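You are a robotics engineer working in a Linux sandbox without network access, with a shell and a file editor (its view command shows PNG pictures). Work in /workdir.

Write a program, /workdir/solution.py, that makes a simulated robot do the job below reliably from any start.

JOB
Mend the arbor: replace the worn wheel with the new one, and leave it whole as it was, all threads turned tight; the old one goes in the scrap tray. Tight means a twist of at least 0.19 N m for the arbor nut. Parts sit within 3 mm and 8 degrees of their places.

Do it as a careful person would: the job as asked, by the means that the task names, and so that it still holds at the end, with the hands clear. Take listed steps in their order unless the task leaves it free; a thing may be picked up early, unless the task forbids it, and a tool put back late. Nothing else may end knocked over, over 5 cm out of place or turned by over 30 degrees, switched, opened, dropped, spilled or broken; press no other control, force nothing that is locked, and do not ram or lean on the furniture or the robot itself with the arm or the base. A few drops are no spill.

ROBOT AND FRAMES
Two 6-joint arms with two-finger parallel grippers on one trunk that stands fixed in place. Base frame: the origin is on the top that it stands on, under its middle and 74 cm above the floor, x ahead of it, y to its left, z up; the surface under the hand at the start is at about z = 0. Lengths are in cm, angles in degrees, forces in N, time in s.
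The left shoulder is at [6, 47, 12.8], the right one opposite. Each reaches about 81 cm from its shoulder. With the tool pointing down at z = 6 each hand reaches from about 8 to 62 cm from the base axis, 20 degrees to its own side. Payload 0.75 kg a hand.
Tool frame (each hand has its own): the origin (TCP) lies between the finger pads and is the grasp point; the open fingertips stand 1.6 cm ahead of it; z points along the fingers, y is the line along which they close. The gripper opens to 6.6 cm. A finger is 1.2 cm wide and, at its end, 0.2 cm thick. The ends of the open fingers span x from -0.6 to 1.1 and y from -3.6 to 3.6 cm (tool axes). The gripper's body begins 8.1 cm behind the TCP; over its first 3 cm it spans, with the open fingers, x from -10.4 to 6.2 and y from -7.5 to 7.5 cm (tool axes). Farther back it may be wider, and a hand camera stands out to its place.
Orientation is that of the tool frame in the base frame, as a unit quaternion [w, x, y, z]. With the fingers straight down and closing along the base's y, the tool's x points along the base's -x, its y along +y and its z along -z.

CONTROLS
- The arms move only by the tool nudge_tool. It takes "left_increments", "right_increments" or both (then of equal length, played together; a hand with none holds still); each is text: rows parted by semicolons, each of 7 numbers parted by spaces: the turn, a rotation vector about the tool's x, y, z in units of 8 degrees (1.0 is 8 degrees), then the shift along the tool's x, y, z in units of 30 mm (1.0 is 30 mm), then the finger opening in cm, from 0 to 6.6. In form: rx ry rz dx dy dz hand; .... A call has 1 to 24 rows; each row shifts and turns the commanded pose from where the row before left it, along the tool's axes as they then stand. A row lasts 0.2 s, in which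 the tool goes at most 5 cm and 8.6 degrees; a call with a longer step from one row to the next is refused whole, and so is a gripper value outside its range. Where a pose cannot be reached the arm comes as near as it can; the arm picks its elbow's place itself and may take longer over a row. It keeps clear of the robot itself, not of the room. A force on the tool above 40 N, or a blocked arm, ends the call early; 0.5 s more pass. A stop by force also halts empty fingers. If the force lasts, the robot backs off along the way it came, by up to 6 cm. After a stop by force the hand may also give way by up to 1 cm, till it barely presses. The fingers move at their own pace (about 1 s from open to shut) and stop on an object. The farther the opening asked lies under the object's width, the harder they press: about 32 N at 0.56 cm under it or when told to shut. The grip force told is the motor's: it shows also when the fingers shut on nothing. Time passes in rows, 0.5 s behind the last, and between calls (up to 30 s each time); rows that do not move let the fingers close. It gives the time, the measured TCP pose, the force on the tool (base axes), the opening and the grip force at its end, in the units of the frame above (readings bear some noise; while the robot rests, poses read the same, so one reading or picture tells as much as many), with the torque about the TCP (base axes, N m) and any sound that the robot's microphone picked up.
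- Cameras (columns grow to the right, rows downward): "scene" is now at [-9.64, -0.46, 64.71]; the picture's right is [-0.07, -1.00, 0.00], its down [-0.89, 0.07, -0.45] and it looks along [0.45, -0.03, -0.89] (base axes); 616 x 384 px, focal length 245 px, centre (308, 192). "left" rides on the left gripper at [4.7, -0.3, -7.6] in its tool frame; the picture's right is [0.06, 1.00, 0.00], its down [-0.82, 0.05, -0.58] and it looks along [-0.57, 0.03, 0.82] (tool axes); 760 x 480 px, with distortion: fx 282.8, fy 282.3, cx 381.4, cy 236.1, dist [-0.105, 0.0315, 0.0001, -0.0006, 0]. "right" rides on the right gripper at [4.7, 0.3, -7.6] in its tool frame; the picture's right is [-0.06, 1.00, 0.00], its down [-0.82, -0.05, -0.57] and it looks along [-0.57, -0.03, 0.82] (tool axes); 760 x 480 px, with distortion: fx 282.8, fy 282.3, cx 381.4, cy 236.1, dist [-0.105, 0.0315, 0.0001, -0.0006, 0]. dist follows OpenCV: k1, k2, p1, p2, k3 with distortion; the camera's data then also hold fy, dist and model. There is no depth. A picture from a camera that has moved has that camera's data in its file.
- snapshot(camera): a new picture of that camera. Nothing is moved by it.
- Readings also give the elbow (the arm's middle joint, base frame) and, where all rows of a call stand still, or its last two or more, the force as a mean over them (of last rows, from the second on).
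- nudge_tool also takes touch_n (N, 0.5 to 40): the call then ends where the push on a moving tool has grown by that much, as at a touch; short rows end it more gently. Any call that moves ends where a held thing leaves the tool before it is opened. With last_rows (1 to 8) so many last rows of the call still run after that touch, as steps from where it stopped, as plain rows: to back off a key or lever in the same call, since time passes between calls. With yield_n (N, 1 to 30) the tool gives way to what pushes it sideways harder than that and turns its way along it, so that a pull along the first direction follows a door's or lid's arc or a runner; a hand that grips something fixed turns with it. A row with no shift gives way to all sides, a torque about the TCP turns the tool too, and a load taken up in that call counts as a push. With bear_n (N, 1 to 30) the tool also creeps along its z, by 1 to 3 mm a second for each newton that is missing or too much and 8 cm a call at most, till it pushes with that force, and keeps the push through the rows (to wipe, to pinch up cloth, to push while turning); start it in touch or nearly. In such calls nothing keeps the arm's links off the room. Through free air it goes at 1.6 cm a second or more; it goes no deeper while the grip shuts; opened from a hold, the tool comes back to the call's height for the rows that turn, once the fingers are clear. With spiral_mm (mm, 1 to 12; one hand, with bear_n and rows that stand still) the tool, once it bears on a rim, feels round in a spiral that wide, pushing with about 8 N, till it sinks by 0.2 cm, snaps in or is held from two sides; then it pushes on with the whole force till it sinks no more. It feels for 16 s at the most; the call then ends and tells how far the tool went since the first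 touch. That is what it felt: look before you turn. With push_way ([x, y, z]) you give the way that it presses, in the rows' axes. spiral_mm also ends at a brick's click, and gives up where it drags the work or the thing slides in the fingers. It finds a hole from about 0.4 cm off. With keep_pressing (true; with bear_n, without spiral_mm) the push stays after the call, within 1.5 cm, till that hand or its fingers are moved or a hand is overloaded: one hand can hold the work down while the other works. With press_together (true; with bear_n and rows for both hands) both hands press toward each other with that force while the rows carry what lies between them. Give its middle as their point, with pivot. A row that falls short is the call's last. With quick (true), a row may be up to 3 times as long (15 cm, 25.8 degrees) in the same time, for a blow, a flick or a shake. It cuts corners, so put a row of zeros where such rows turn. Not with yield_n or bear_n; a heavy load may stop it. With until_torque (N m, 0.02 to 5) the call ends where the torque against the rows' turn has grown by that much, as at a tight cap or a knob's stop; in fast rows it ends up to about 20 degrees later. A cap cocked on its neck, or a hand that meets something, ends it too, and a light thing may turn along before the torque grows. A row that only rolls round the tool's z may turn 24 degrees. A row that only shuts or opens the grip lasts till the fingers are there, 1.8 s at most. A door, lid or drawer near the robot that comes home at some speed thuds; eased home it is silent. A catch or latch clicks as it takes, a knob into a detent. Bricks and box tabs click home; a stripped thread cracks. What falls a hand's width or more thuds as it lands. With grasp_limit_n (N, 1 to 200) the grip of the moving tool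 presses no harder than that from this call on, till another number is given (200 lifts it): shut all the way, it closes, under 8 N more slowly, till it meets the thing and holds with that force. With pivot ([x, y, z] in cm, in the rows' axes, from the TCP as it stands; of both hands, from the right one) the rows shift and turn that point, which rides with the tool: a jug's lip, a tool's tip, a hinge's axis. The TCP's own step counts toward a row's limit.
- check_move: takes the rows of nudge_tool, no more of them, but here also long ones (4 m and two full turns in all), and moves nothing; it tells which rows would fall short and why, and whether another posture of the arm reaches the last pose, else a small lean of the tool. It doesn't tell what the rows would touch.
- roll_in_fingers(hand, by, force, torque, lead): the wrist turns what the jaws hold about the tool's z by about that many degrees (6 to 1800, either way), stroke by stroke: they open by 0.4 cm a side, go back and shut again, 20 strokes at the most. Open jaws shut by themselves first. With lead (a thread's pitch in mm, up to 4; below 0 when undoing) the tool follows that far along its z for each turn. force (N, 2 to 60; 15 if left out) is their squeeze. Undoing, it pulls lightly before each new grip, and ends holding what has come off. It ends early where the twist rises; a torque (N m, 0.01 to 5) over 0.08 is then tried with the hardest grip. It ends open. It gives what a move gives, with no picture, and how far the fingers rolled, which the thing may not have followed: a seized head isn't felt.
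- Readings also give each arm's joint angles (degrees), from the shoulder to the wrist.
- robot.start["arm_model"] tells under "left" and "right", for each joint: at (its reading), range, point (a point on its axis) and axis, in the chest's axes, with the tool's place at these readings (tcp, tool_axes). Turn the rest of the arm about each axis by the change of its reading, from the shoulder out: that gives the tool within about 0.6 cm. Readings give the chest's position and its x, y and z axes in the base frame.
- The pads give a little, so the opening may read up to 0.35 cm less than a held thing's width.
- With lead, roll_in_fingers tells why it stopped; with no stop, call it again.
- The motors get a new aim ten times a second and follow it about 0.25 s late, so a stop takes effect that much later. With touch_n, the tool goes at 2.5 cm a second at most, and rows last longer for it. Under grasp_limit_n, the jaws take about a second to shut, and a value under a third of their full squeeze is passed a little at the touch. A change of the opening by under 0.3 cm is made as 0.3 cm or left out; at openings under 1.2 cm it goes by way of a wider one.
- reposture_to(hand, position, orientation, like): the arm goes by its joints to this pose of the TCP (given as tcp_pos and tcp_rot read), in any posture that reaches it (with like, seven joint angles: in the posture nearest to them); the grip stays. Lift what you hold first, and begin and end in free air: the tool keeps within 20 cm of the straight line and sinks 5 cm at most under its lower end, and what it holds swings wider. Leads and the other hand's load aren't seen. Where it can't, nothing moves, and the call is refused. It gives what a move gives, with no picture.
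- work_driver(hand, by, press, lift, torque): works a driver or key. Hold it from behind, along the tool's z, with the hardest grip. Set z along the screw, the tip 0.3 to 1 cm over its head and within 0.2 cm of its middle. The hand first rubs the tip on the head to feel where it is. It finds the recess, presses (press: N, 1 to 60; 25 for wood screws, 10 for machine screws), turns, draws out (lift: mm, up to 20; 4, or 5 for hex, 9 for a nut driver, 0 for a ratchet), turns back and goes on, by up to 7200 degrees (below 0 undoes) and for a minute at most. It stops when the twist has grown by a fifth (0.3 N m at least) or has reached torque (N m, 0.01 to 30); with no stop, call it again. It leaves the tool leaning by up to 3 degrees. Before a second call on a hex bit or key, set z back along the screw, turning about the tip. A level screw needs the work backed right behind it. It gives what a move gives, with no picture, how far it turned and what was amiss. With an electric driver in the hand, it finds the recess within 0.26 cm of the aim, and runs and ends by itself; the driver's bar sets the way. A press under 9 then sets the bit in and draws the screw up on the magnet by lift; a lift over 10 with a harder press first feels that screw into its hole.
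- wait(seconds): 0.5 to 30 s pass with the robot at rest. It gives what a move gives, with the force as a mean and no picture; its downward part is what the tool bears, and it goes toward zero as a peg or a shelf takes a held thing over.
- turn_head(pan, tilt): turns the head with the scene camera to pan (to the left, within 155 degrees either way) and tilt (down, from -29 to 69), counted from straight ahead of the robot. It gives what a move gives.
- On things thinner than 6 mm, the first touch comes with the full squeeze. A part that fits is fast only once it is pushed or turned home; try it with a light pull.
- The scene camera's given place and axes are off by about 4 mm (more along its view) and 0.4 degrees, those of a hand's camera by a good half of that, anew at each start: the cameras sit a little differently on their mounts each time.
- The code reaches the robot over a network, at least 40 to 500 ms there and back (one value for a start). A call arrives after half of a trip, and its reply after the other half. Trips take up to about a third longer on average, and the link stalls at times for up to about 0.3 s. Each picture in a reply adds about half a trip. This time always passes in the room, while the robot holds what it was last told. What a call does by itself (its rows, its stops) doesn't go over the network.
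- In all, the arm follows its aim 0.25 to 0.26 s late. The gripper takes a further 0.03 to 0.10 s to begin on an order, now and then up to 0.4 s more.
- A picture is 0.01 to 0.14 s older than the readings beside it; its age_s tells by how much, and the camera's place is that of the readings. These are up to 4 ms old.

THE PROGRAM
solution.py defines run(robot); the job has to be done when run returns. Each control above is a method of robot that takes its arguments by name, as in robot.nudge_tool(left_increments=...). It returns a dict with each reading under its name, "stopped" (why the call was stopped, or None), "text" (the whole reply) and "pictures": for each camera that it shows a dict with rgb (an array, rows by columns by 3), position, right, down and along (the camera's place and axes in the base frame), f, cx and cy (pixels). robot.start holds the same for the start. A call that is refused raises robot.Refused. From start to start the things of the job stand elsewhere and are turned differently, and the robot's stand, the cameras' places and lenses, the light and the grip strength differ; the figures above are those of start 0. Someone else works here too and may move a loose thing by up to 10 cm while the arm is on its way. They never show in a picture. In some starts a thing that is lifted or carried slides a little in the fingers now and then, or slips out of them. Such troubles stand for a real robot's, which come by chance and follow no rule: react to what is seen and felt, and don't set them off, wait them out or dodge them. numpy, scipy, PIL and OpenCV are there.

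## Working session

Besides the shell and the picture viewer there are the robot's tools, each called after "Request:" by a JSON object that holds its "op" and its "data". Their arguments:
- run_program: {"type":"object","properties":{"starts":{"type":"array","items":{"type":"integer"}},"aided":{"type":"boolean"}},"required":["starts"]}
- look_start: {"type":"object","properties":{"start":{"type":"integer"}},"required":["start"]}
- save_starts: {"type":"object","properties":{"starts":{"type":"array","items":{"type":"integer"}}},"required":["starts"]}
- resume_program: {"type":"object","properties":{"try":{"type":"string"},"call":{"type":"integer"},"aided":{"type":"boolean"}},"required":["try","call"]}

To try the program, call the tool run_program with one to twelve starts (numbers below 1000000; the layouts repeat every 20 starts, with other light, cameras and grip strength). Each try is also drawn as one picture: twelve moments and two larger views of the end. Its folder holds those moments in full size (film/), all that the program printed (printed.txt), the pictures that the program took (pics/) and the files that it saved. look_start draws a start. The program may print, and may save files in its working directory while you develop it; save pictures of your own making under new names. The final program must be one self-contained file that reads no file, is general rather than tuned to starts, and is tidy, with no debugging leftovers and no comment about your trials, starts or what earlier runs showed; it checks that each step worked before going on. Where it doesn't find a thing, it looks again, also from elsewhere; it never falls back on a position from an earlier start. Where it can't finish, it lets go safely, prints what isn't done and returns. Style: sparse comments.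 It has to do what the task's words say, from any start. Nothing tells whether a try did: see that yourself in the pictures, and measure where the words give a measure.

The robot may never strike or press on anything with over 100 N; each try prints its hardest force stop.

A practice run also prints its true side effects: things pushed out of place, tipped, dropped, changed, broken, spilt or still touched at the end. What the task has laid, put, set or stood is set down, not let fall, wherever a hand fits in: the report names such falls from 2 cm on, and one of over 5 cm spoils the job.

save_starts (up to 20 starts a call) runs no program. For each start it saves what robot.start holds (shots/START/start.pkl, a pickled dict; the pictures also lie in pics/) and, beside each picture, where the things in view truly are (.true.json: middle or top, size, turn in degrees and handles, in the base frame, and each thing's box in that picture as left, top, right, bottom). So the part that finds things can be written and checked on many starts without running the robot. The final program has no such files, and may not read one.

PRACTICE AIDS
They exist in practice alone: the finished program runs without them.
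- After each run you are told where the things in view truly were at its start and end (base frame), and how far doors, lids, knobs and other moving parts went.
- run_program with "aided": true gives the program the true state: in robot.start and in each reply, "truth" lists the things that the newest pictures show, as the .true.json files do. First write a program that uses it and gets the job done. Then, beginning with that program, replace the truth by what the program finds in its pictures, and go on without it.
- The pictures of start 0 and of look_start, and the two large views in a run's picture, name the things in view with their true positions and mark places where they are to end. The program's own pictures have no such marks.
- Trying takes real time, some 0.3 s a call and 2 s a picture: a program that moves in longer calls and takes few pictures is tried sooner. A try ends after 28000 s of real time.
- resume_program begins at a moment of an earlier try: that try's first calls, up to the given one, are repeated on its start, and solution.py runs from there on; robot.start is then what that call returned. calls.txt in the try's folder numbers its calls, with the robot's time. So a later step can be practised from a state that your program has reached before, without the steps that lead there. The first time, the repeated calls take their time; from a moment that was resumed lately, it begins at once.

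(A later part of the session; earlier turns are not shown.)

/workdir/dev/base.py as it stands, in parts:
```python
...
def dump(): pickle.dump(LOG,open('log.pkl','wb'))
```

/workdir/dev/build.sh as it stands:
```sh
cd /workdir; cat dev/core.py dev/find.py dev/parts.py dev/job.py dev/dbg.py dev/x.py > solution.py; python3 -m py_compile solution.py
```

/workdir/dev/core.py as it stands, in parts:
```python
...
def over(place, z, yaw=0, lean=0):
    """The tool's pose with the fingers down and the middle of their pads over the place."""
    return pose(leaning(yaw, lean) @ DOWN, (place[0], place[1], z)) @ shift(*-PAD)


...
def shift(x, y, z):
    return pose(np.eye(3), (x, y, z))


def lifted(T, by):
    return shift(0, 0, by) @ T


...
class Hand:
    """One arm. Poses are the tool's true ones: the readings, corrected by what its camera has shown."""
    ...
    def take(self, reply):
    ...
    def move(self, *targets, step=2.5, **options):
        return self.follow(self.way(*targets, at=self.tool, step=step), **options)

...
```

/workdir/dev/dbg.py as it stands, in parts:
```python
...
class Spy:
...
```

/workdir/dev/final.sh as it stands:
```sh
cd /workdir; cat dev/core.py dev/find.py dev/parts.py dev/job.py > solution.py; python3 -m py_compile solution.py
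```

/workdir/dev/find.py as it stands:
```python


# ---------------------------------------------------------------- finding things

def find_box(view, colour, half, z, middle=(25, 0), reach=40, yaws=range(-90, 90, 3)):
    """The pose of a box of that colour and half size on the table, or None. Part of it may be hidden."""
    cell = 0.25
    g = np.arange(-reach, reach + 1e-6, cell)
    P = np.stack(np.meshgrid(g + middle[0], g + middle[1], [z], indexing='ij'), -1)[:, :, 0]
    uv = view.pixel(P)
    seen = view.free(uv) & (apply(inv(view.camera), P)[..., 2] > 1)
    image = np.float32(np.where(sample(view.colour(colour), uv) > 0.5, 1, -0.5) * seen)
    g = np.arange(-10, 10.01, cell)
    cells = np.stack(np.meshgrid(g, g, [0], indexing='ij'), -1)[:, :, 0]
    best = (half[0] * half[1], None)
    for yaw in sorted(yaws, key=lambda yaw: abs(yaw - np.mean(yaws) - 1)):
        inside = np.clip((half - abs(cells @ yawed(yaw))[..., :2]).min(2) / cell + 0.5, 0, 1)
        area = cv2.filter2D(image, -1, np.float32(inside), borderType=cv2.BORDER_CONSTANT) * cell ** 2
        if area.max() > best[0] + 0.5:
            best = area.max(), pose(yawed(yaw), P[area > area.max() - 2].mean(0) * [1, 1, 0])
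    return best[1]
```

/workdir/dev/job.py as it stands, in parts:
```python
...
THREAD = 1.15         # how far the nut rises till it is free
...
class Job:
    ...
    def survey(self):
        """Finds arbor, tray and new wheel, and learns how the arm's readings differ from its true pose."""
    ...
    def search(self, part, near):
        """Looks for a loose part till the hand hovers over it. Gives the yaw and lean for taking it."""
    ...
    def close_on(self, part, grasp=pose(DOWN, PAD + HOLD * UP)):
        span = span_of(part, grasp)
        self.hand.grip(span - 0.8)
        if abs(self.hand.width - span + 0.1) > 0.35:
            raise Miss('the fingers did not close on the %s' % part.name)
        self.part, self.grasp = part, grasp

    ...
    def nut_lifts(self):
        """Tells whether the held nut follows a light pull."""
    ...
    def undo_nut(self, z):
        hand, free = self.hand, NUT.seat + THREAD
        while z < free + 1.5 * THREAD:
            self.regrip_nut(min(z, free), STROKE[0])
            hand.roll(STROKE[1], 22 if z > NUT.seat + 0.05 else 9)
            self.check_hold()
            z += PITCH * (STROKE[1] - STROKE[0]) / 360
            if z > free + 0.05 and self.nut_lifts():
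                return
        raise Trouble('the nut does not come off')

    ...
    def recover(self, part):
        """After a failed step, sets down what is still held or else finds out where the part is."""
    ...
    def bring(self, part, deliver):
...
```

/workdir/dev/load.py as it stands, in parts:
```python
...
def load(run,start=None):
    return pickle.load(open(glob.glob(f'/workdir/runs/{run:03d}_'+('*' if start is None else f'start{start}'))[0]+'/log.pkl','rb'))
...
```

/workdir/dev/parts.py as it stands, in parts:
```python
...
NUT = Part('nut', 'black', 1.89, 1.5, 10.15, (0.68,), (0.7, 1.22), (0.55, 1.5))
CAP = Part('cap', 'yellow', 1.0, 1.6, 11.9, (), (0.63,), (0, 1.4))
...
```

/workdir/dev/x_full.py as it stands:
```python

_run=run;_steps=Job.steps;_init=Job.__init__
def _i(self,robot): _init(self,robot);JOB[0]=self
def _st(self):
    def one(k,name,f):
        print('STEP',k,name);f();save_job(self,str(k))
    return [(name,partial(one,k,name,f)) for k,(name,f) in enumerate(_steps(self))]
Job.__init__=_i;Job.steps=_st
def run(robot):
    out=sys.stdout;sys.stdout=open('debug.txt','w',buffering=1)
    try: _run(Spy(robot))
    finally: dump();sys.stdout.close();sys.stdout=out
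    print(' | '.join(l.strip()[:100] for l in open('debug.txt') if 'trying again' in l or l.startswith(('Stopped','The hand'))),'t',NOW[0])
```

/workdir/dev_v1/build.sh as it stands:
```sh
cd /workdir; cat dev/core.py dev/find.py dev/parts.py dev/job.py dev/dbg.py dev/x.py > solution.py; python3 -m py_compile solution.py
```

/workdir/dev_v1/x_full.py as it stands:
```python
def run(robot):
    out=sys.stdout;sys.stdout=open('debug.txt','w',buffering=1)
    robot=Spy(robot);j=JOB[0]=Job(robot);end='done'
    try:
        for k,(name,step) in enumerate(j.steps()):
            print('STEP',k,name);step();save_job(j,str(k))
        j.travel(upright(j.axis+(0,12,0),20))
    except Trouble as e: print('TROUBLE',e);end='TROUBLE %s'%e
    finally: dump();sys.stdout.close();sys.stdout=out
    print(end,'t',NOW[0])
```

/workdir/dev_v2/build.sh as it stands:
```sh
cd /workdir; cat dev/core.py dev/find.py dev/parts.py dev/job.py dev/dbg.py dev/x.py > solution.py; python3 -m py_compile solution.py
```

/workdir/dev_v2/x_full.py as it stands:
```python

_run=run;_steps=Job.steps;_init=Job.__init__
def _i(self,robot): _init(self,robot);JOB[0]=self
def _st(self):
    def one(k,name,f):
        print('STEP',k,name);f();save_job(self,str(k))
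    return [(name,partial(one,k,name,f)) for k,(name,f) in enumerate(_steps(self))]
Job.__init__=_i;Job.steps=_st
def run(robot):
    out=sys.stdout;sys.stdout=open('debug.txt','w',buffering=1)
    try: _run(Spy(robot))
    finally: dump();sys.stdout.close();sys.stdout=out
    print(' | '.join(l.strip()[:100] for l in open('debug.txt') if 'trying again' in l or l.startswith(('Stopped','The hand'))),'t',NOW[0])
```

```bash
cd /workdir; python3 - <<'EOF'
import glob,re
for d in sorted(glob.glob('runs/0[123]*/debug.txt')):
    s=open(d).read()
    m=re.search(r'STEP 2 .*?(STEP 3|\Z)',s,re.S)
    u=re.search(r'STEP 11 .*?(STEP 12|\Z)',s,re.S)
    if not m: continue
    seq=''
    for l in m.group(0).split('\n'):
        if 'close_on nut' in l: seq+='c'
        elif 'nut_lifts' in l: seq+='T' if 'True' in l else 'F' if 'False' in l else ''
        elif 'trying again' in l: seq+='!'
    print(d[5:-10],re.sub('c+',lambda x:'c%d'%len(x.group(0)),seq),'up',u and u.group(0).count('close_on nut')-1,end=' | ')
EOF
cat > solution.py <<'EOF'
def run(robot):
    r = robot.start
    print(r['left_tcp_pos'], 'q7', r['left_joint angles'][6], 'F', r['left_contact_force'], 'T', r['left_torque'], 'w', r['left_width'], 'g', r['left_grip_force'], r['stopped'] or '')
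    r = robot.snapshot(camera='left')
    print('   nut', [(t['centre'], t['yaw'], t['tilt']) for t in r.get('truth', []) if 'nut' in t['name']])
EOF
echo; grep snapshot runs/032_start120/calls.txt | awk '{printf "%s@%s ", $1,$2}'
```

```text
018_start13 c12 up None | 018_start2 c13!c1 up None | 018_start3 c13 up 11 | 018_start4 c17 up None | 018_start7 c12 up None | 018_start9 c12 up None | 022_start1 c12Fc1Fc1Fc1Fc1Fc1T up 11 | 022_start13 c12Fc1T up 11 | 022_start2 c12Fc1Fc1Fc1!c1Fc1Fc1Fc1T up 11 | 022_start4 c12Fc1Fc1Fc1Fc1Fc1Fc1Fc1Fc1Fc1Fc1Fc1Fc1Fc1Fc1Fc1Fc1Fc1F up None | 022_start7 c12T up 10 | 022_start9 c12Fc1Fc1Fc1Fc1Fc1!c1!c1Fc1T up 11 | 023_start20 c12T up 11 | 023_start23 c12T up 11 | 023_start24 c12T up 12 | 023_start25 c12T up 11 | 023_start26 c12T up 11 | 023_start28 c12T up 11 | 023_start30 c12T up 11 | 023_start31 c12T up 11 | 023_start32 c12T up 11 | 023_start34 c12T up 11 | 023_start35 c12T up 11 | 023_start36 c12T up 11 | 024_start40 c12T!c2!c1 up None | 024_start41 c12T up 11 | 024_start42 c12T!c3 up 12 | 024_start44 c12T up 11 | 024_start47 c12T!c2 up 14 | 024_start49 c12T!c1 up 13 | 024_start50 c12T!c3 up 12 | 024_start53 c12T up 13 | 025_start40 c12T!c2 up 18 | 025_start41 c12T up 11 | 025_start43 c12T up 14 | 025_start45 c12T up 13 | 025_start46 c12T!c1 up 11 | 025_start48 c12T!c2 up 11 | 025_start51 c12T up 13 | 025_start52 c12T! up None | 028_start54 c12T up 11 | 028_start55 c12T up 11 | 028_start56 c12T up 11 | 028_start57 c12T up 11 | 028_start58 c12T up 11 | 028_start59 c12T up 11 | 028_start60 c12T up 11 | 028_start61 c12T up 11 | 028_start62 c12T up 11 | 028_start63 c12T up 11 | 028_start64 c12T up 11 | 028_start65 c12T up 11 | 030_start107 c12T up 11 | 030_start66 c12T up 11 | 030_start67 c12T up 11 | 030_start68 c12T up 11 | 030_start69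 c12T up 11 | 030_start70 c12T up 11 | 030_start71 c12T up 11 | 030_start73 c12T up 11 | 
2@3.3 4@6.3 5@6.8 7@9.2 9@11.6 11@13.5 13@16.9 15@21.2 17@29.3 19@32.8 21@38.7 23@40.1 36@57.9 42@68.2 44@69.7 135@220.1 141@230.5 143@232.2 152@247.3 158@258.3 160@260.0 170@276.7 176@287.7 178@289.8 189@307.9 195@319.2 197@321.3 209@341.1 211@344.2 216@351.3 218@356.6 220@360.3 229@373.4 231@377.4 242@394.1 244@398.9 246@401.3 256@415.7 267@431.6 269@436.3 271@438.7 277@449.2 289@465.9 291@470.4 293@472.7 300@483.9 310@497.7 312@501.4 314@503.7 327@521.2 329@524.8 331@528.8 333@550.2 335@554.4 337@559.8 339@564.1 344@573.9 346@577.8 439@733.0 441@736.7 443@739.0 453@752.4 468@785.9 
```

Request:
{"op": "resume_program", "data": {"try": "032_start118", "call": 122, "aided": true}}

```text
start 118: the program ran to its end; ended at 188 s after 1 calls; force stops 0; side effects: none; picture: runs/039_start118/film.png
truly, at the start (base frame, cm): new wheel middle [23.5, 23.3, 0.8], turned -46.0 degrees; blue wheel middle [22.0, 10.0, 8.5], turned -90.0 degrees; arbor flange middle [22.0, 10.0, 9.6], turned -90.0 degrees; arbor nut middle [22.0, 10.0, 10.9], turned -90.0 degrees; thread cap middle [22.0, 10.0, 12.7], turned -90.0 degrees; worn wheel middle [22.0, 10.0, 5.2], turned -90.0 degrees; scrap tray top [22.0, -10.0, 0.4], turned -90.0 degrees; scrap tray middle [22.0, -10.0, 1.4], turned -90.0 degrees; leaflet middle [53.1, 4.4, 13.3], turned -98.0 degrees
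truly, at the end (base frame, cm): new wheel middle [23.5, 23.3, 0.8], turned -46.0 degrees; blue wheel middle [22.0, 10.0, 8.5], turned -90.0 degrees; arbor flange middle [22.0, 10.0, 9.6], turned -90.0 degrees; arbor nut middle [22.0, 10.0, 12.0], turned -72.0 degrees; thread cap middle [16.5, 22.8, 0.8], turned -90.0 degrees; worn wheel middle [22.0, 10.0, 5.2], turned -90.0 degrees; scrap tray top [22.0, -10.0, 0.4], turned -90.0 degrees; scrap tray middle [22.0, -10.0, 1.4], turned -90.0 degrees; leaflet middle [53.1, 4.4, 13.3], turned -98.0 degrees
[22.08, 10.72, 16.62] q7 153.9 F [1.3, -2.6, 2.1] T [0.11, -0.04, -0.02] w 3.02 g 0.2 stopped in row 3 (left hand): the held thing left the tool; the commanded pose is now the measured one
   nut [([22.0, 10.0, 12.0], -72.0, 0)]
```

Request:
{"op": "resume_program", "data": {"try": "032_start118", "call": 123, "aided": true}}

```text
start 118: the program ran to its end; ended at 190 s after 1 calls; force stops 0; side effects: none; picture: runs/040_start118/film.png
truly, at the start (base frame, cm): new wheel middle [23.5, 23.3, 0.8], turned -46.0 degrees; blue wheel middle [22.0, 10.0, 8.5], turned -90.0 degrees; arbor flange middle [22.0, 10.0, 9.6], turned -90.0 degrees; arbor nut middle [22.0, 10.0, 10.9], turned -90.0 degrees; thread cap middle [22.0, 10.0, 12.7], turned -90.0 degrees; worn wheel middle [22.0, 10.0, 5.2], turned -90.0 degrees; scrap tray top [22.0, -10.0, 0.4], turned -90.0 degrees; scrap tray middle [22.0, -10.0, 1.4], turned -90.0 degrees; leaflet middle [53.1, 4.4, 13.3], turned -98.0 degrees
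truly, at the end (base frame, cm): new wheel middle [23.5, 23.3, 0.8], turned -46.0 degrees; blue wheel middle [22.0, 10.0, 8.5], turned -90.0 degrees; arbor flange middle [22.0, 10.0, 9.6], turned -90.0 degrees; arbor nut middle [22.0, 10.0, 12.0], turned -72.0 degrees; thread cap middle [16.5, 22.8, 0.8], turned -90.0 degrees; worn wheel middle [22.0, 10.0, 5.2], turned -90.0 degrees; scrap tray top [22.0, -10.0, 0.4], turned -90.0 degrees; scrap tray middle [22.0, -10.0, 1.4], turned -90.0 degrees; leaflet middle [53.1, 4.4, 13.3], turned -98.0 degrees
[22.08, 10.72, 16.62] q7 153.9 F [1.2, -2.4, 2.0] T [0.11, -0.02, -0.02] w 6.6 g 0.0 
   nut [([22.0, 10.0, 12.0], -72.0, 0)]
```

```bash
cd /workdir; python3 - <<'EOF'
s=open('dev/job.py').read()
old='''        hand, free = self.hand, NUT.seat + THREAD
        while z < free + 1.5 * THREAD:
'''
new='''        hand, free = self.hand, NUT.seat + THREAD
        # A nut that lies loose on the thread's start may jam when turned, so a pull comes first.
        if z > free - 0.3:
            self.close_on(NUT)
            if self.nut_lifts():
                return
        while z < free + 1.5 * THREAD:
'''
assert s.count(old)==1
open('dev/job.py','w').write(s.replace(old,new))
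EOF
cat > dev/x.py <<'EOF'

def run(robot):
    out=sys.stdout;sys.stdout=open('debug.txt','w',buffering=1)
    now=robot.start;robot=Spy(robot);robot.start=pickle.load(open('/workdir/shots/118/start.pkl','rb'))
    j=Job(robot);JOB[0]=j;h=j.hand;h.take(now);CALLS[0]=123
    try:
        h.move(lifted(h.tool,6));h.move(over((22,34),28))
        j.stack.remove(CAP)
        _m=Hand.move;Hand.move=lambda s,*a,**k: None if s.side=='right' else _m(s,*a,**k)
        j.raised[NUT]=11.25;j.survey();j.raised={}
        j.loose[CAP]=shift(16.5,22.8,0)
        h.move(over(j.axis,16.6,85))
        j.recover(NUT)
        j.bring(NUT,j.park)
    except Trouble as e: print('Stopped',e)
    finally: dump();sys.stdout.close();sys.stdout=out
    print(''.join(l[:150]+'\n'*(len(l)>150) for l in open('debug.txt') if re.search('height_on|recover|close_on|nut_lifts|undo_nut|draw_off|park|again|Stopped',l)))
EOF
sh dev/build.sh
```

```text
(no output)
```

Request:
{"op": "save_starts", "data": {"starts": [118]}}

```text
shots/118: start.pkl, pics/000_scene.true.json, pics/000_right.true.json, pics/000_left.true.json
```

Request:
{"op": "resume_program", "data": {"try": "032_start118", "call": 123}}

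```text
start 118: the program ran to its end; ended at 241 s after 37 calls; force stops 0; side effects: none; picture: runs/042_start118/film.png
truly, at the start (base frame, cm): new wheel middle [23.5, 23.3, 0.8], turned -46.0 degrees; blue wheel middle [22.0, 10.0, 8.5], turned -90.0 degrees; arbor flange middle [22.0, 10.0, 9.6], turned -90.0 degrees; arbor nut middle [22.0, 10.0, 10.9], turned -90.0 degrees; thread cap middle [22.0, 10.0, 12.7], turned -90.0 degrees; worn wheel middle [22.0, 10.0, 5.2], turned -90.0 degrees; scrap tray top [22.0, -10.0, 0.4], turned -90.0 degrees; scrap tray middle [22.0, -10.0, 1.4], turned -90.0 degrees; leaflet middle [53.1, 4.4, 13.3], turned -98.0 degrees
truly, at the end (base frame, cm): new wheel middle [23.5, 23.3, 0.8], turned -46.0 degrees; blue wheel middle [22.0, 10.0, 8.5], turned -90.0 degrees; arbor flange middle [22.0, 10.0, 9.6], turned -90.0 degrees; arbor nut middle [9.5, 21.3, 0.8], turned -72.0 degrees; thread cap middle [16.5, 22.8, 0.8], turned -90.0 degrees; worn wheel middle [22.0, 10.0, 5.2], turned -90.0 degrees; scrap tray top [22.0, -10.0, 0.4], turned -90.0 degrees; scrap tray middle [22.0, -10.0, 1.4], turned -90.0 degrees
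      height_on_shaft L6 nut 1.11
    recover nut #140 t214 [-0.13  0.05 17.16] z [ 0.1 -0.5] yaw -0 F [-2.1  3.1 -1.4] T [-0.15, -0.14, -0.02] w 6.6 g 0.0
    close_on nut #149 t225 [-0.   -0.01 13.01] z [-0.4  0.1] yaw 0 F [-2.7  5.4  1.8] T [-0.19, -0.12, -0.01] w 3.55 g 32.2
    nut_lifts  -> True #153 t229 [ 0.03 -0.02 14.11] z [-0.5  0.5] yaw 0 F [ 1.2 -1.9 -5.7] T [-0.2, -0.01, 0.0] w 3.55 g 32.1
    undo_nut  #153 t229 [ 0.03 -0.02 14.11] z [-0.5  0.5] yaw 0 F [ 1.2 -1.9 -5.7] T [-0.2, -0.01, 0.0] w 3.55 g 32.1
    draw_off  #154 t230 [ 0.01 -0.01 16.56] z [0.1 0.1] yaw 0 F [ 1.3 -1.4 -5.3] T [-0.26, -0.06, 0.04] w 3.55 g 31.9
    park  #160 t241 [-12.81  11.82   6.35] z [0.1 0.6] yaw -0 F [ 0.2 -1.1 -4.7] T [-0.22, -0.05, -0.03] w 5.25 g 0.1
```

```bash
cd /workdir; cp dev/x_full.py dev/x.py; sh dev/final.sh; diff dev/final_029.py solution.py; cp solution.py dev/final_043.py; grep -cE 'open\(|pickle|truth' solution.py
```

```text
1245a1246,1250
>         # A nut that lies loose on the thread's start may jam when turned, so a pull comes first.
>         if z > free - 0.3:
>             self.close_on(NUT)
>             if self.nut_lifts():
>                 return
0
```

Request:
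{"op": "run_program", "data": {"starts": [129,131,132,133,134,135,136,137,138,139,140,141]}}

```text
start 129: the program ran to its end; ended at 744 s after 442 calls; force stops 0; side effects: none; picture: runs/043_start129/film.png
truly, at the start (base frame, cm): new wheel middle [36.6, 6.8, 0.8], turned 58.0 degrees; blue wheel middle [27.0, 5.0, 8.5], turned -90.0 degrees; arbor flange middle [27.0, 5.0, 9.6], turned -90.0 degrees; arbor nut middle [27.0, 5.0, 10.9], turned -90.0 degrees; thread cap middle [27.0, 5.0, 12.7], turned -90.0 degrees; worn wheel middle [27.0, 5.0, 5.2], turned -90.0 degrees; scrap tray top [27.0, -15.0, 0.4], turned -90.0 degrees; scrap tray middle [27.0, -15.0, 1.4], turned -90.0 degrees; leaflet middle [57.9, 5.9, 13.3], turned -99.0 degrees
truly, at the end (base frame, cm): new wheel middle [27.0, 4.9, 5.2], turned -147.0 degrees; wheel spacer middle [27.0, 4.9, 6.9], turned -90.0 degrees; blue wheel middle [27.0, 5.0, 8.5], turned -90.0 degrees; arbor flange middle [27.0, 5.0, 9.6], turned 71.0 degrees; arbor nut middle [27.0, 5.0, 10.9], turned -169.0 degrees; thread cap middle [27.0, 5.0, 12.7], turned -90.0 degrees; worn wheel middle [27.6, -15.2, 1.2], turned 180.0 degrees; scrap tray top [27.0, -15.0, 0.4], turned -90.0 degrees; leaflet middle [57.9, 5.9, 13.3], turned -99.0 degrees; scrap tray middle [27.0, -15.0, 1.4], turned -90.0 degrees

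start 131: the program ran to its end; ended at 710 s after 424 calls; force stops 0; side effects: none; picture: runs/043_start131/film.png
truly, at the start (base frame, cm): new wheel middle [33.9, 23.6, 0.8], turned -130.0 degrees; blue wheel middle [27.0, 10.0, 8.5], turned -90.0 degrees; arbor flange middle [27.0, 10.0, 9.6], turned -90.0 degrees; arbor nut middle [27.0, 10.0, 10.9], turned -90.0 degrees; thread cap middle [27.0, 10.0, 12.7], turned -90.0 degrees; worn wheel middle [27.0, 10.0, 5.2], turned -90.0 degrees; scrap tray top [27.0, -10.0, 0.4], turned -90.0 degrees; scrap tray middle [27.0, -10.0, 1.4], turned -90.0 degrees; leaflet middle [56.4, 17.7, 13.3], turned -98.0 degrees
truly, at the end (base frame, cm): arbor flange middle [27.0, 10.0, 3.9], turned -90.0 degrees; new wheel middle [27.0, 10.0, 5.2], turned 38.0 degrees; wheel spacer middle [27.0, 10.0, 6.9], turned -90.0 degrees; blue wheel middle [27.0, 9.9, 8.5], turned -91.0 degrees; arbor flange middle [27.0, 10.0, 9.6], turned -75.0 degrees; arbor nut middle [27.0, 10.0, 10.9], turned 180.0 degrees; thread cap middle [27.0, 10.0, 12.7], turned -91.0 degrees; worn wheel middle [27.8, -9.7, 1.2], turned 179.0 degrees; scrap tray top [27.0, -10.0, 0.4], turned -90.0 degrees; leaflet middle [56.4, 17.7, 13.3], turned -98.0 degrees; scrap tray middle [27.0, -10.0, 1.4], turned -90.0 degrees

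start 132: the program ran to its end; ended at 764 s after 441 calls; force stops 0; side effects: none; picture: runs/043_start132/film.png
truly, at the start (base frame, cm): new wheel middle [28.5, 28.3, 0.8], turned 59.0 degrees; blue wheel middle [22.0, 10.0, 8.5], turned -90.0 degrees; arbor flange middle [22.0, 10.0, 9.6], turned -90.0 degrees; arbor nut middle [22.0, 10.0, 10.9], turned -90.0 degrees; thread cap middle [22.0, 10.0, 12.7], turned -90.0 degrees; worn wheel middle [22.0, 10.0, 5.2], turned -90.0 degrees; scrap tray top [22.0, -10.0, 0.4], turned -90.0 degrees; scrap tray middle [22.0, -10.0, 1.4], turned -90.0 degrees; leaflet middle [52.0, 28.0, 13.3], turned -100.0 degrees
truly, at the end (base frame, cm): new wheel middle [22.0, 10.0, 5.2], turned -136.0 degrees; blue wheel middle [22.0, 9.9, 8.5], turned -90.0 degrees; arbor flange middle [21.9, 10.0, 9.6], turned -90.0 degrees; arbor nut middle [22.0, 10.0, 10.9], turned 178.0 degrees; thread cap middle [22.0, 10.0, 12.7], turned -90.0 degrees; worn wheel middle [22.6, -10.2, 1.2], turned -179.0 degrees; scrap tray top [22.0, -10.0, 0.4], turned -90.0 degrees; leaflet middle [52.0, 28.0, 13.3], turned -100.0 degrees; scrap tray middle [22.0, -10.0, 1.4], turned -90.0 degrees

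start 133: the program ran to its end; ended at 603 s after 410 calls; force stops 0; side effects: none; picture: runs/043_start133/film.png
truly, at the start (base frame, cm): new wheel middle [8.3, 11.4, 0.8], turned -48.0 degrees; blue wheel middle [22.0, 10.0, 8.5], turned -90.0 degrees; arbor flange middle [22.0, 10.0, 9.6], turned -90.0 degrees; arbor nut middle [22.0, 10.0, 10.9], turned -90.0 degrees; thread cap middle [22.0, 10.0, 12.7], turned -90.0 degrees; worn wheel middle [22.0, 10.0, 5.2], turned -90.0 degrees; scrap tray top [22.0, -10.0, 0.4], turned -90.0 degrees; scrap tray middle [22.0, -10.0, 1.4], turned -90.0 degrees; leaflet middle [50.5, 13.1, 13.3], turned -82.0 degrees
truly, at the end (base frame, cm): new wheel middle [22.0, 9.9, 5.2], turned -34.0 degrees; blue wheel middle [22.0, 10.0, 8.5], turned -98.0 degrees; arbor flange middle [22.0, 9.9, 9.6], turned -91.0 degrees; arbor nut middle [22.0, 10.0, 10.9], turned -165.0 degrees; thread cap middle [22.0, 10.0, 12.7], turned -92.0 degrees; worn wheel middle [22.8, -11.4, 1.2], turned 176.0 degrees; scrap tray top [22.0, -10.0, 0.4], turned -90.0 degrees; leaflet middle [50.5, 13.1, 13.3], turned -82.0 degrees; scrap tray middle [22.0, -10.0, 1.4], turned -90.0 degrees

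start 134: the program ran to its end; ended at 688 s after 428 calls; force stops 0; side effects: none; picture: runs/043_start134/film.png
truly, at the start (base frame, cm): new wheel middle [7.8, 18.0, 0.8], turned 9.0 degrees; blue wheel middle [22.0, 10.0, 8.5], turned -90.0 degrees; arbor flange middle [22.0, 10.0, 9.6], turned -90.0 degrees; arbor nut middle [22.0, 10.0, 10.9], turned -90.0 degrees; thread cap middle [22.0, 10.0, 12.7], turned -90.0 degrees; worn wheel middle [22.0, 10.0, 5.2], turned -90.0 degrees; scrap tray top [22.0, -10.0, 0.4], turned -90.0 degrees; leaflet middle [45.3, 20.2, 13.3], turned -97.0 degrees; scrap tray middle [22.0, -10.0, 1.4], turned -90.0 degrees
truly, at the end (base frame, cm): new wheel middle [22.0, 10.0, 5.2], turned 9.0 degrees; blue wheel middle [22.0, 10.0, 8.5], turned -91.0 degrees; arbor flange middle [22.0, 10.0, 9.6], turned -89.0 degrees; arbor nut middle [22.0, 10.0, 10.9], turned -162.0 degrees; thread cap middle [22.0, 10.0, 12.7], turned -90.0 degrees; worn wheel middle [22.5, -11.1, 1.2], turned -180.0 degrees; scrap tray top [22.0, -10.0, 0.4], turned -90.0 degrees; leaflet middle [45.3, 20.2, 13.3], turned -97.0 degrees; scrap tray middle [22.0, -10.0, 1.4], turned -90.0 degrees

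start 135: the program ran to its end; ended at 716 s after 425 calls; force stops 0; side effects: none; picture: runs/043_start135/film.png
truly, at the start (base frame, cm): new wheel middle [20.2, 32.4, 0.8], turned 61.0 degrees; blue wheel middle [22.0, 10.0, 8.5], turned -90.0 degrees; arbor flange middle [22.0, 10.0, 9.6], turned -90.0 degrees; arbor nut middle [22.0, 10.0, 10.9], turned -90.0 degrees; thread cap middle [22.0, 10.0, 12.7], turned -90.0 degrees; worn wheel middle [22.0, 10.0, 5.2], turned -90.0 degrees; scrap tray top [22.0, -10.0, 0.4], turned -90.0 degrees; scrap tray middle [22.0, -10.0, 1.4], turned -90.0 degrees; leaflet middle [45.0, 7.4, 13.3], turned -106.0 degrees
truly, at the end (base frame, cm): arbor flange middle [22.0, 10.0, 3.9], turned -90.0 degrees; new wheel middle [22.0, 9.9, 5.2], turned 60.0 degrees; wheel spacer middle [22.0, 9.9, 6.9], turned -90.0 degrees; blue wheel middle [22.0, 10.0, 8.5], turned -90.0 degrees; arbor flange middle [22.0, 10.1, 9.6], turned -89.0 degrees; arbor nut middle [22.0, 10.0, 10.9], turned -170.0 degrees; thread cap middle [22.0, 10.0, 12.7], turned -90.0 degrees; worn wheel middle [22.6, -11.0, 1.2], turned 180.0 degrees; scrap tray top [22.0, -10.0, 0.4], turned -90.0 degrees; leaflet middle [45.0, 7.4, 13.3], turned -106.0 degrees; scrap tray middle [22.0, -10.0, 1.4], turned -90.0 degrees

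start 136: the program ran to its end; ended at 668 s after 417 calls; force stops 0; side effects: none; picture: runs/043_start136/film.png
truly, at the start (base frame, cm): new wheel middle [27.1, 23.8, 0.8], turned -38.0 degrees; blue wheel middle [22.0, 10.0, 8.5], turned -90.0 degrees; arbor flange middle [22.0, 10.0, 9.6], turned -90.0 degrees; arbor nut middle [22.0, 10.0, 10.9], turned -90.0 degrees; thread cap middle [22.0, 10.0, 12.7], turned -90.0 degrees; worn wheel middle [22.0, 10.0, 5.2], turned -90.0 degrees; scrap tray top [22.0, -10.0, 0.4], turned -90.0 degrees; leaflet middle [49.3, 18.8, 13.3], turned -102.0 degrees; scrap tray middle [22.0, -10.0, 1.4], turned -90.0 degrees
truly, at the end (base frame, cm): arbor flange middle [22.0, 10.0, 3.9], turned -90.0 degrees; new wheel middle [22.0, 10.0, 5.2], turned 52.0 degrees; blue wheel middle [22.0, 10.1, 8.5], turned -90.0 degrees; arbor flange middle [22.0, 10.0, 9.6], turned -90.0 degrees; arbor nut middle [22.0, 10.0, 10.9], turned 167.0 degrees; thread cap middle [22.0, 10.0, 12.7], turned -90.0 degrees; worn wheel middle [22.8, -10.9, 1.2], turned 180.0 degrees; scrap tray top [22.0, -10.0, 0.4], turned -90.0 degrees; leaflet middle [49.3, 18.8, 13.3], turned -102.0 degrees; scrap tray middle [22.0, -10.0, 1.4], turned -90.0 degrees

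start 137: the program ran to its end; ended at 691 s after 437 calls; force stops 0; side effects: none; picture: runs/043_start137/film.png
truly, at the start (base frame, cm): new wheel middle [15.7, 25.8, 0.8], turned -8.0 degrees; blue wheel middle [22.0, 10.0, 8.5], turned -90.0 degrees; arbor flange middle [22.0, 10.0, 9.6], turned -90.0 degrees; arbor nut middle [22.0, 10.0, 10.9], turned -90.0 degrees; thread cap middle [22.0, 10.0, 12.7], turned -90.0 degrees; worn wheel middle [22.0, 10.0, 5.2], turned -90.0 degrees; scrap tray top [22.0, -10.0, 0.4], turned -90.0 degrees; scrap tray middle [22.0, -10.0, 1.4], turned -90.0 degrees; leaflet middle [52.6, 6.7, 13.3], turned -82.0 degrees
truly, at the end (base frame, cm): new wheel middle [22.0, 10.0, 5.2], turned -8.0 degrees; blue wheel middle [22.0, 9.9, 8.5], turned -90.0 degrees; arbor flange middle [22.0, 10.0, 9.6], turned -91.0 degrees; arbor nut middle [22.0, 10.0, 10.9], turned -160.0 degrees; thread cap middle [22.0, 10.0, 12.7], turned -90.0 degrees; worn wheel middle [22.9, -10.9, 1.2], turned -176.0 degrees; scrap tray top [22.0, -10.0, 0.4], turned -90.0 degrees; scrap tray middle [22.0, -10.0, 1.4], turned -90.0 degrees; leaflet middle [52.6, 6.7, 13.3], turned -82.0 degrees

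start 138: the program ran to its end; ended at 642 s after 439 calls; force stops 1, the hardest at 40 N; side effects: none; picture: runs/043_start138/film.png
truly, at the start (base frame, cm): new wheel middle [23.5, 23.3, 0.8], turned -46.0 degrees; blue wheel middle [22.0, 10.0, 8.5], turned -90.0 degrees; arbor flange middle [22.0, 10.0, 9.6], turned -90.0 degrees; arbor nut middle [22.0, 10.0, 10.9], turned -90.0 degrees; thread cap middle [22.0, 10.0, 12.7], turned -90.0 degrees; worn wheel middle [22.0, 10.0, 5.2], turned -90.0 degrees; scrap tray top [22.0, -10.0, 0.4], turned -90.0 degrees; scrap tray middle [22.0, -10.0, 1.4], turned -90.0 degrees; leaflet middle [53.1, 4.4, 13.3], turned -98.0 degrees
truly, at the end (base frame, cm): new wheel middle [22.0, 10.0, 5.2], turned -45.0 degrees; blue wheel middle [22.0, 10.0, 8.5], turned -91.0 degrees; arbor flange middle [22.0, 10.1, 9.6], turned -91.0 degrees; arbor nut middle [22.0, 10.0, 10.9], turned 170.0 degrees; thread cap middle [22.0, 10.0, 12.7], turned -91.0 degrees; worn wheel middle [22.8, -10.4, 1.2], turned 180.0 degrees; scrap tray top [22.0, -10.0, 0.4], turned -90.0 degrees; scrap tray middle [22.0, -10.0, 1.4], turned -90.0 degrees; leaflet middle [53.1, 4.4, 13.3], turned -98.0 degrees
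the worn wheel left the fingers; trying again

start 139: the program ran to its end; ended at 772 s after 446 calls; force stops 0; side effects: none; picture: runs/043_start139/film.png
truly, at the start (base frame, cm): new wheel middle [20.4, 19.7, 0.8], turned -170.0 degrees; blue wheel middle [22.0, 10.0, 8.5], turned -90.0 degrees; arbor flange middle [22.0, 10.0, 9.6], turned -90.0 degrees; arbor nut middle [22.0, 10.0, 10.9], turned -90.0 degrees; thread cap middle [22.0, 10.0, 12.7], turned -90.0 degrees; worn wheel middle [22.0, 10.0, 5.2], turned -90.0 degrees; scrap tray top [22.0, -10.0, 0.4], turned -90.0 degrees; scrap tray middle [22.0, -10.0, 1.4], turned -90.0 degrees; leaflet middle [43.7, 27.6, 13.3], turned -110.0 degrees
truly, at the end (base frame, cm): new wheel middle [22.0, 10.0, 5.2], turned 102.0 degrees; blue wheel middle [22.0, 10.0, 8.5], turned -74.0 degrees; arbor flange middle [22.0, 10.0, 9.6], turned -92.0 degrees; arbor nut middle [22.0, 10.0, 10.9], turned 169.0 degrees; thread cap middle [22.0, 10.0, 12.7], turned -91.0 degrees; worn wheel middle [22.6, -11.0, 1.2], turned 180.0 degrees; scrap tray top [22.0, -10.0, 0.4], turned -90.0 degrees; leaflet middle [43.7, 27.6, 13.3], turned -110.0 degrees; scrap tray middle [22.0, -10.0, 1.4], turned -90.0 degrees
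the blue wheel left the fingers; trying again

start 140: the program ran to its end; ended at 671 s after 449 calls; force stops 0; side effects: none; picture: runs/043_start140/film.png
truly, at the start (base frame, cm): new wheel middle [9.7, 16.3, 0.8], turned 22.0 degrees; blue wheel middle [22.0, 10.0, 8.5], turned -90.0 degrees; arbor flange middle [22.0, 10.0, 9.6], turned -90.0 degrees; arbor nut middle [22.0, 10.0, 10.9], turned -90.0 degrees; thread cap middle [22.0, 10.0, 12.7], turned -90.0 degrees; worn wheel middle [22.0, 10.0, 5.2], turned -90.0 degrees; scrap tray top [22.0, -10.0, 0.4], turned -90.0 degrees; scrap tray middle [22.0, -10.0, 1.4], turned -90.0 degrees; leaflet middle [54.9, 2.7, 13.3], turned -80.0 degrees
truly, at the end (base frame, cm): new wheel middle [22.0, 10.0, 5.2], turned 37.0 degrees; blue wheel middle [22.0, 9.9, 8.5], turned -91.0 degrees; arbor flange middle [22.0, 10.0, 9.6], turned -78.0 degrees; arbor nut middle [22.0, 10.0, 10.9], turned -157.0 degrees; thread cap middle [22.0, 10.0, 12.7], turned -90.0 degrees; worn wheel middle [22.8, -10.5, 1.2], turned 180.0 degrees; scrap tray top [22.0, -10.0, 0.4], turned -90.0 degrees; scrap tray middle [22.0, -10.0, 1.4], turned -90.0 degrees; leaflet middle [54.9, 2.7, 13.3], turned -80.0 degrees

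start 141: the program ran to its end; ended at 598 s after 430 calls; force stops 1, the hardest at 40 N; side effects: none; picture: runs/043_start141/film.png
truly, at the start (base frame, cm): new wheel middle [20.2, 21.8, 0.8], turned 167.0 degrees; wheel spacer middle [22.0, 5.0, 6.9], turned -90.0 degrees; blue wheel middle [22.0, 5.0, 8.5], turned -90.0 degrees; arbor flange middle [22.0, 5.0, 9.6], turned -90.0 degrees; arbor nut middle [22.0, 5.0, 10.9], turned -90.0 degrees; thread cap middle [22.0, 5.0, 12.7], turned -90.0 degrees; worn wheel middle [22.0, 5.0, 5.2], turned -90.0 degrees; scrap tray top [22.0, -15.0, 0.4], turned -90.0 degrees; scrap tray middle [22.0, -15.0, 1.4], turned -90.0 degrees; leaflet middle [49.2, 4.9, 13.3], turned -89.0 degrees
truly, at the end (base frame, cm): arbor flange middle [22.0, 5.0, 3.9], turned -90.0 degrees; new wheel middle [22.0, 5.0, 5.2], turned 165.0 degrees; wheel spacer middle [22.0, 5.0, 6.9], turned -91.0 degrees; blue wheel middle [22.0, 4.9, 8.5], turned -90.0 degrees; arbor flange middle [22.0, 5.0, 9.6], turned -91.0 degrees; arbor nut middle [22.0, 5.0, 10.9], turned -145.0 degrees; thread cap middle [22.0, 5.0, 12.7], turned -91.0 degrees; worn wheel middle [22.9, -15.1, 1.2], turned 179.0 degrees; scrap tray top [22.0, -15.0, 0.4], turned -90.0 degrees; leaflet middle [49.2, 4.9, 13.3], turned -89.0 degrees; scrap tray middle [22.0, -15.0, 1.4], turned -90.0 degrees
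```

```bash
cd /workdir; cmp solution.py dev/final_043.py && cmp solution.py runs/043_start141/solution.py && echo "solution.py is the tested file"; grep -vE '^[0-9]+ [0-9.]+ s [a-z_]+$' runs/043_start138/calls.txt runs/043_start141/calls.txt | head; grep -l 'Not done\|Stopped\|not clear' runs/043_*/printed.txt; python3 - <<'EOF'
import cv2,glob,numpy as np
ims=[]
for d in sorted(glob.glob('runs/043_*')):
    f=sorted(x for x in glob.glob(d+'/film/*') if x.endswith(('.png','.jpg')))
    if not ims: print(f[-4:])
    im=cv2.imread(d+'/film.png')[400:600,960:1280][10:140,90:250]
    full=[x for x in f if cv2.imread(x).shape[:2]==(384,616)]
    if full: im=cv2.imread(full[-1])[20:250,190:473]
    im=cv2.resize(im,(400,325),interpolation=cv2.INTER_CUBIC)
    cv2.putText(im,d[-3:],(5,315),0,0.8,(0,255,255),2);ims.append(im)
cv2.imwrite('/tmp/ends043.png',np.vstack([np.hstack(ims[i:i+4]) for i in (0,4,8)]))
EOF
```

```text
solution.py is the tested file
['runs/043_start129/film/08_425s.png', 'runs/043_start129/film/09_585s.png', 'runs/043_start129/film/10_650s.png', 'runs/043_start129/film/11_744s.png']
```

View /tmp/ends043.png

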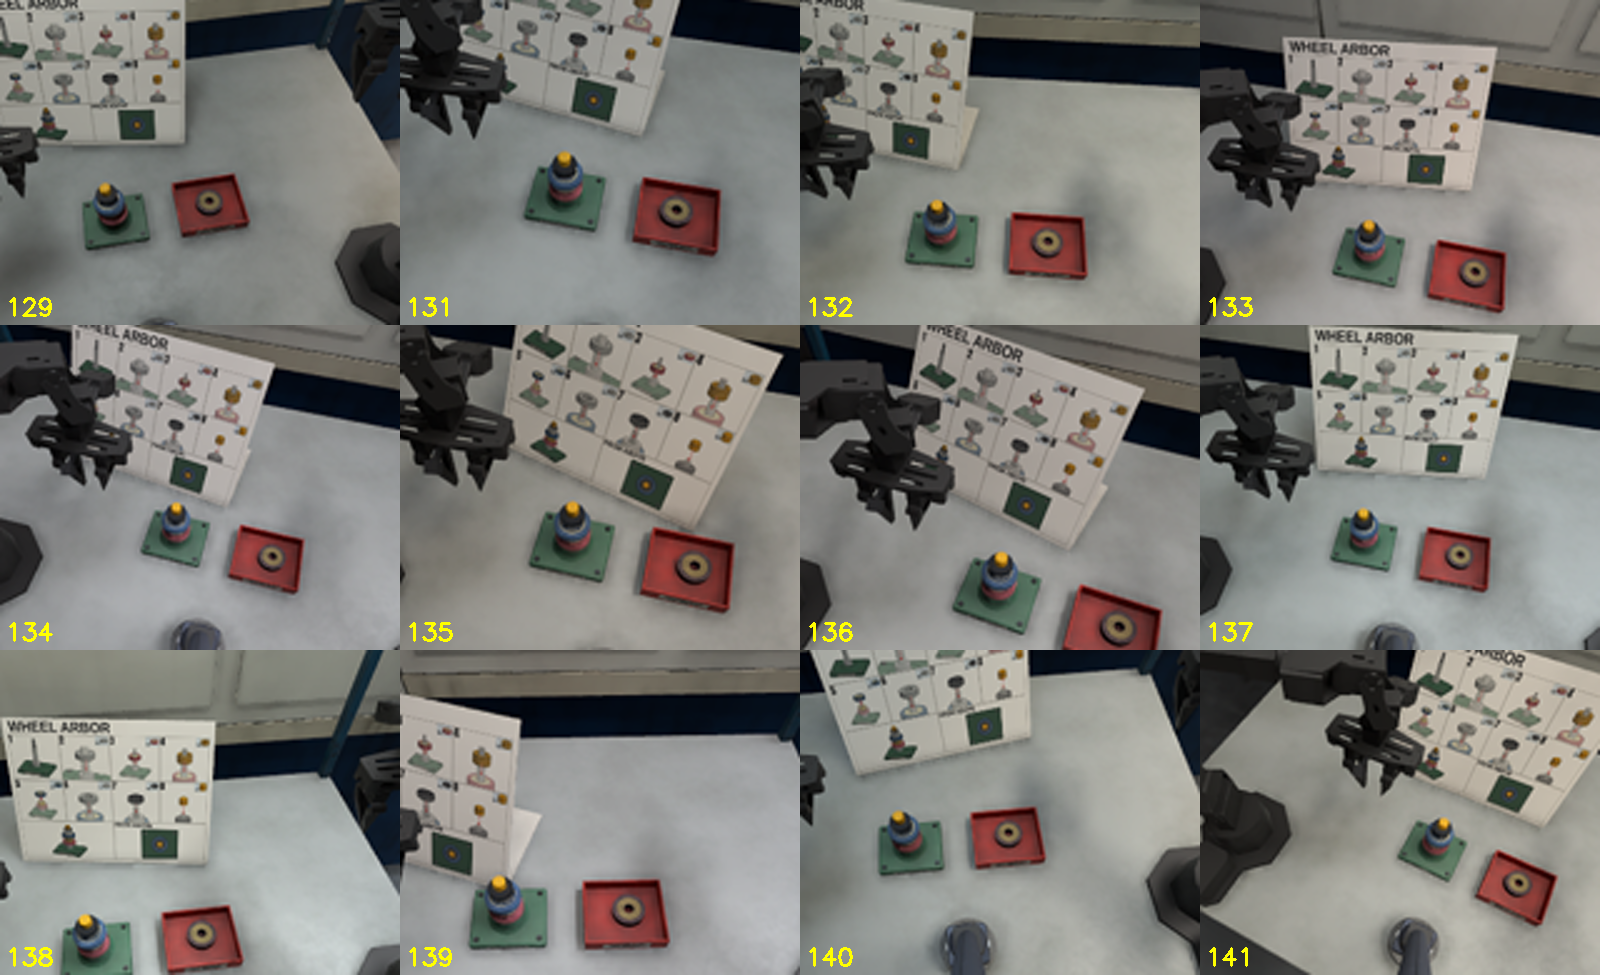

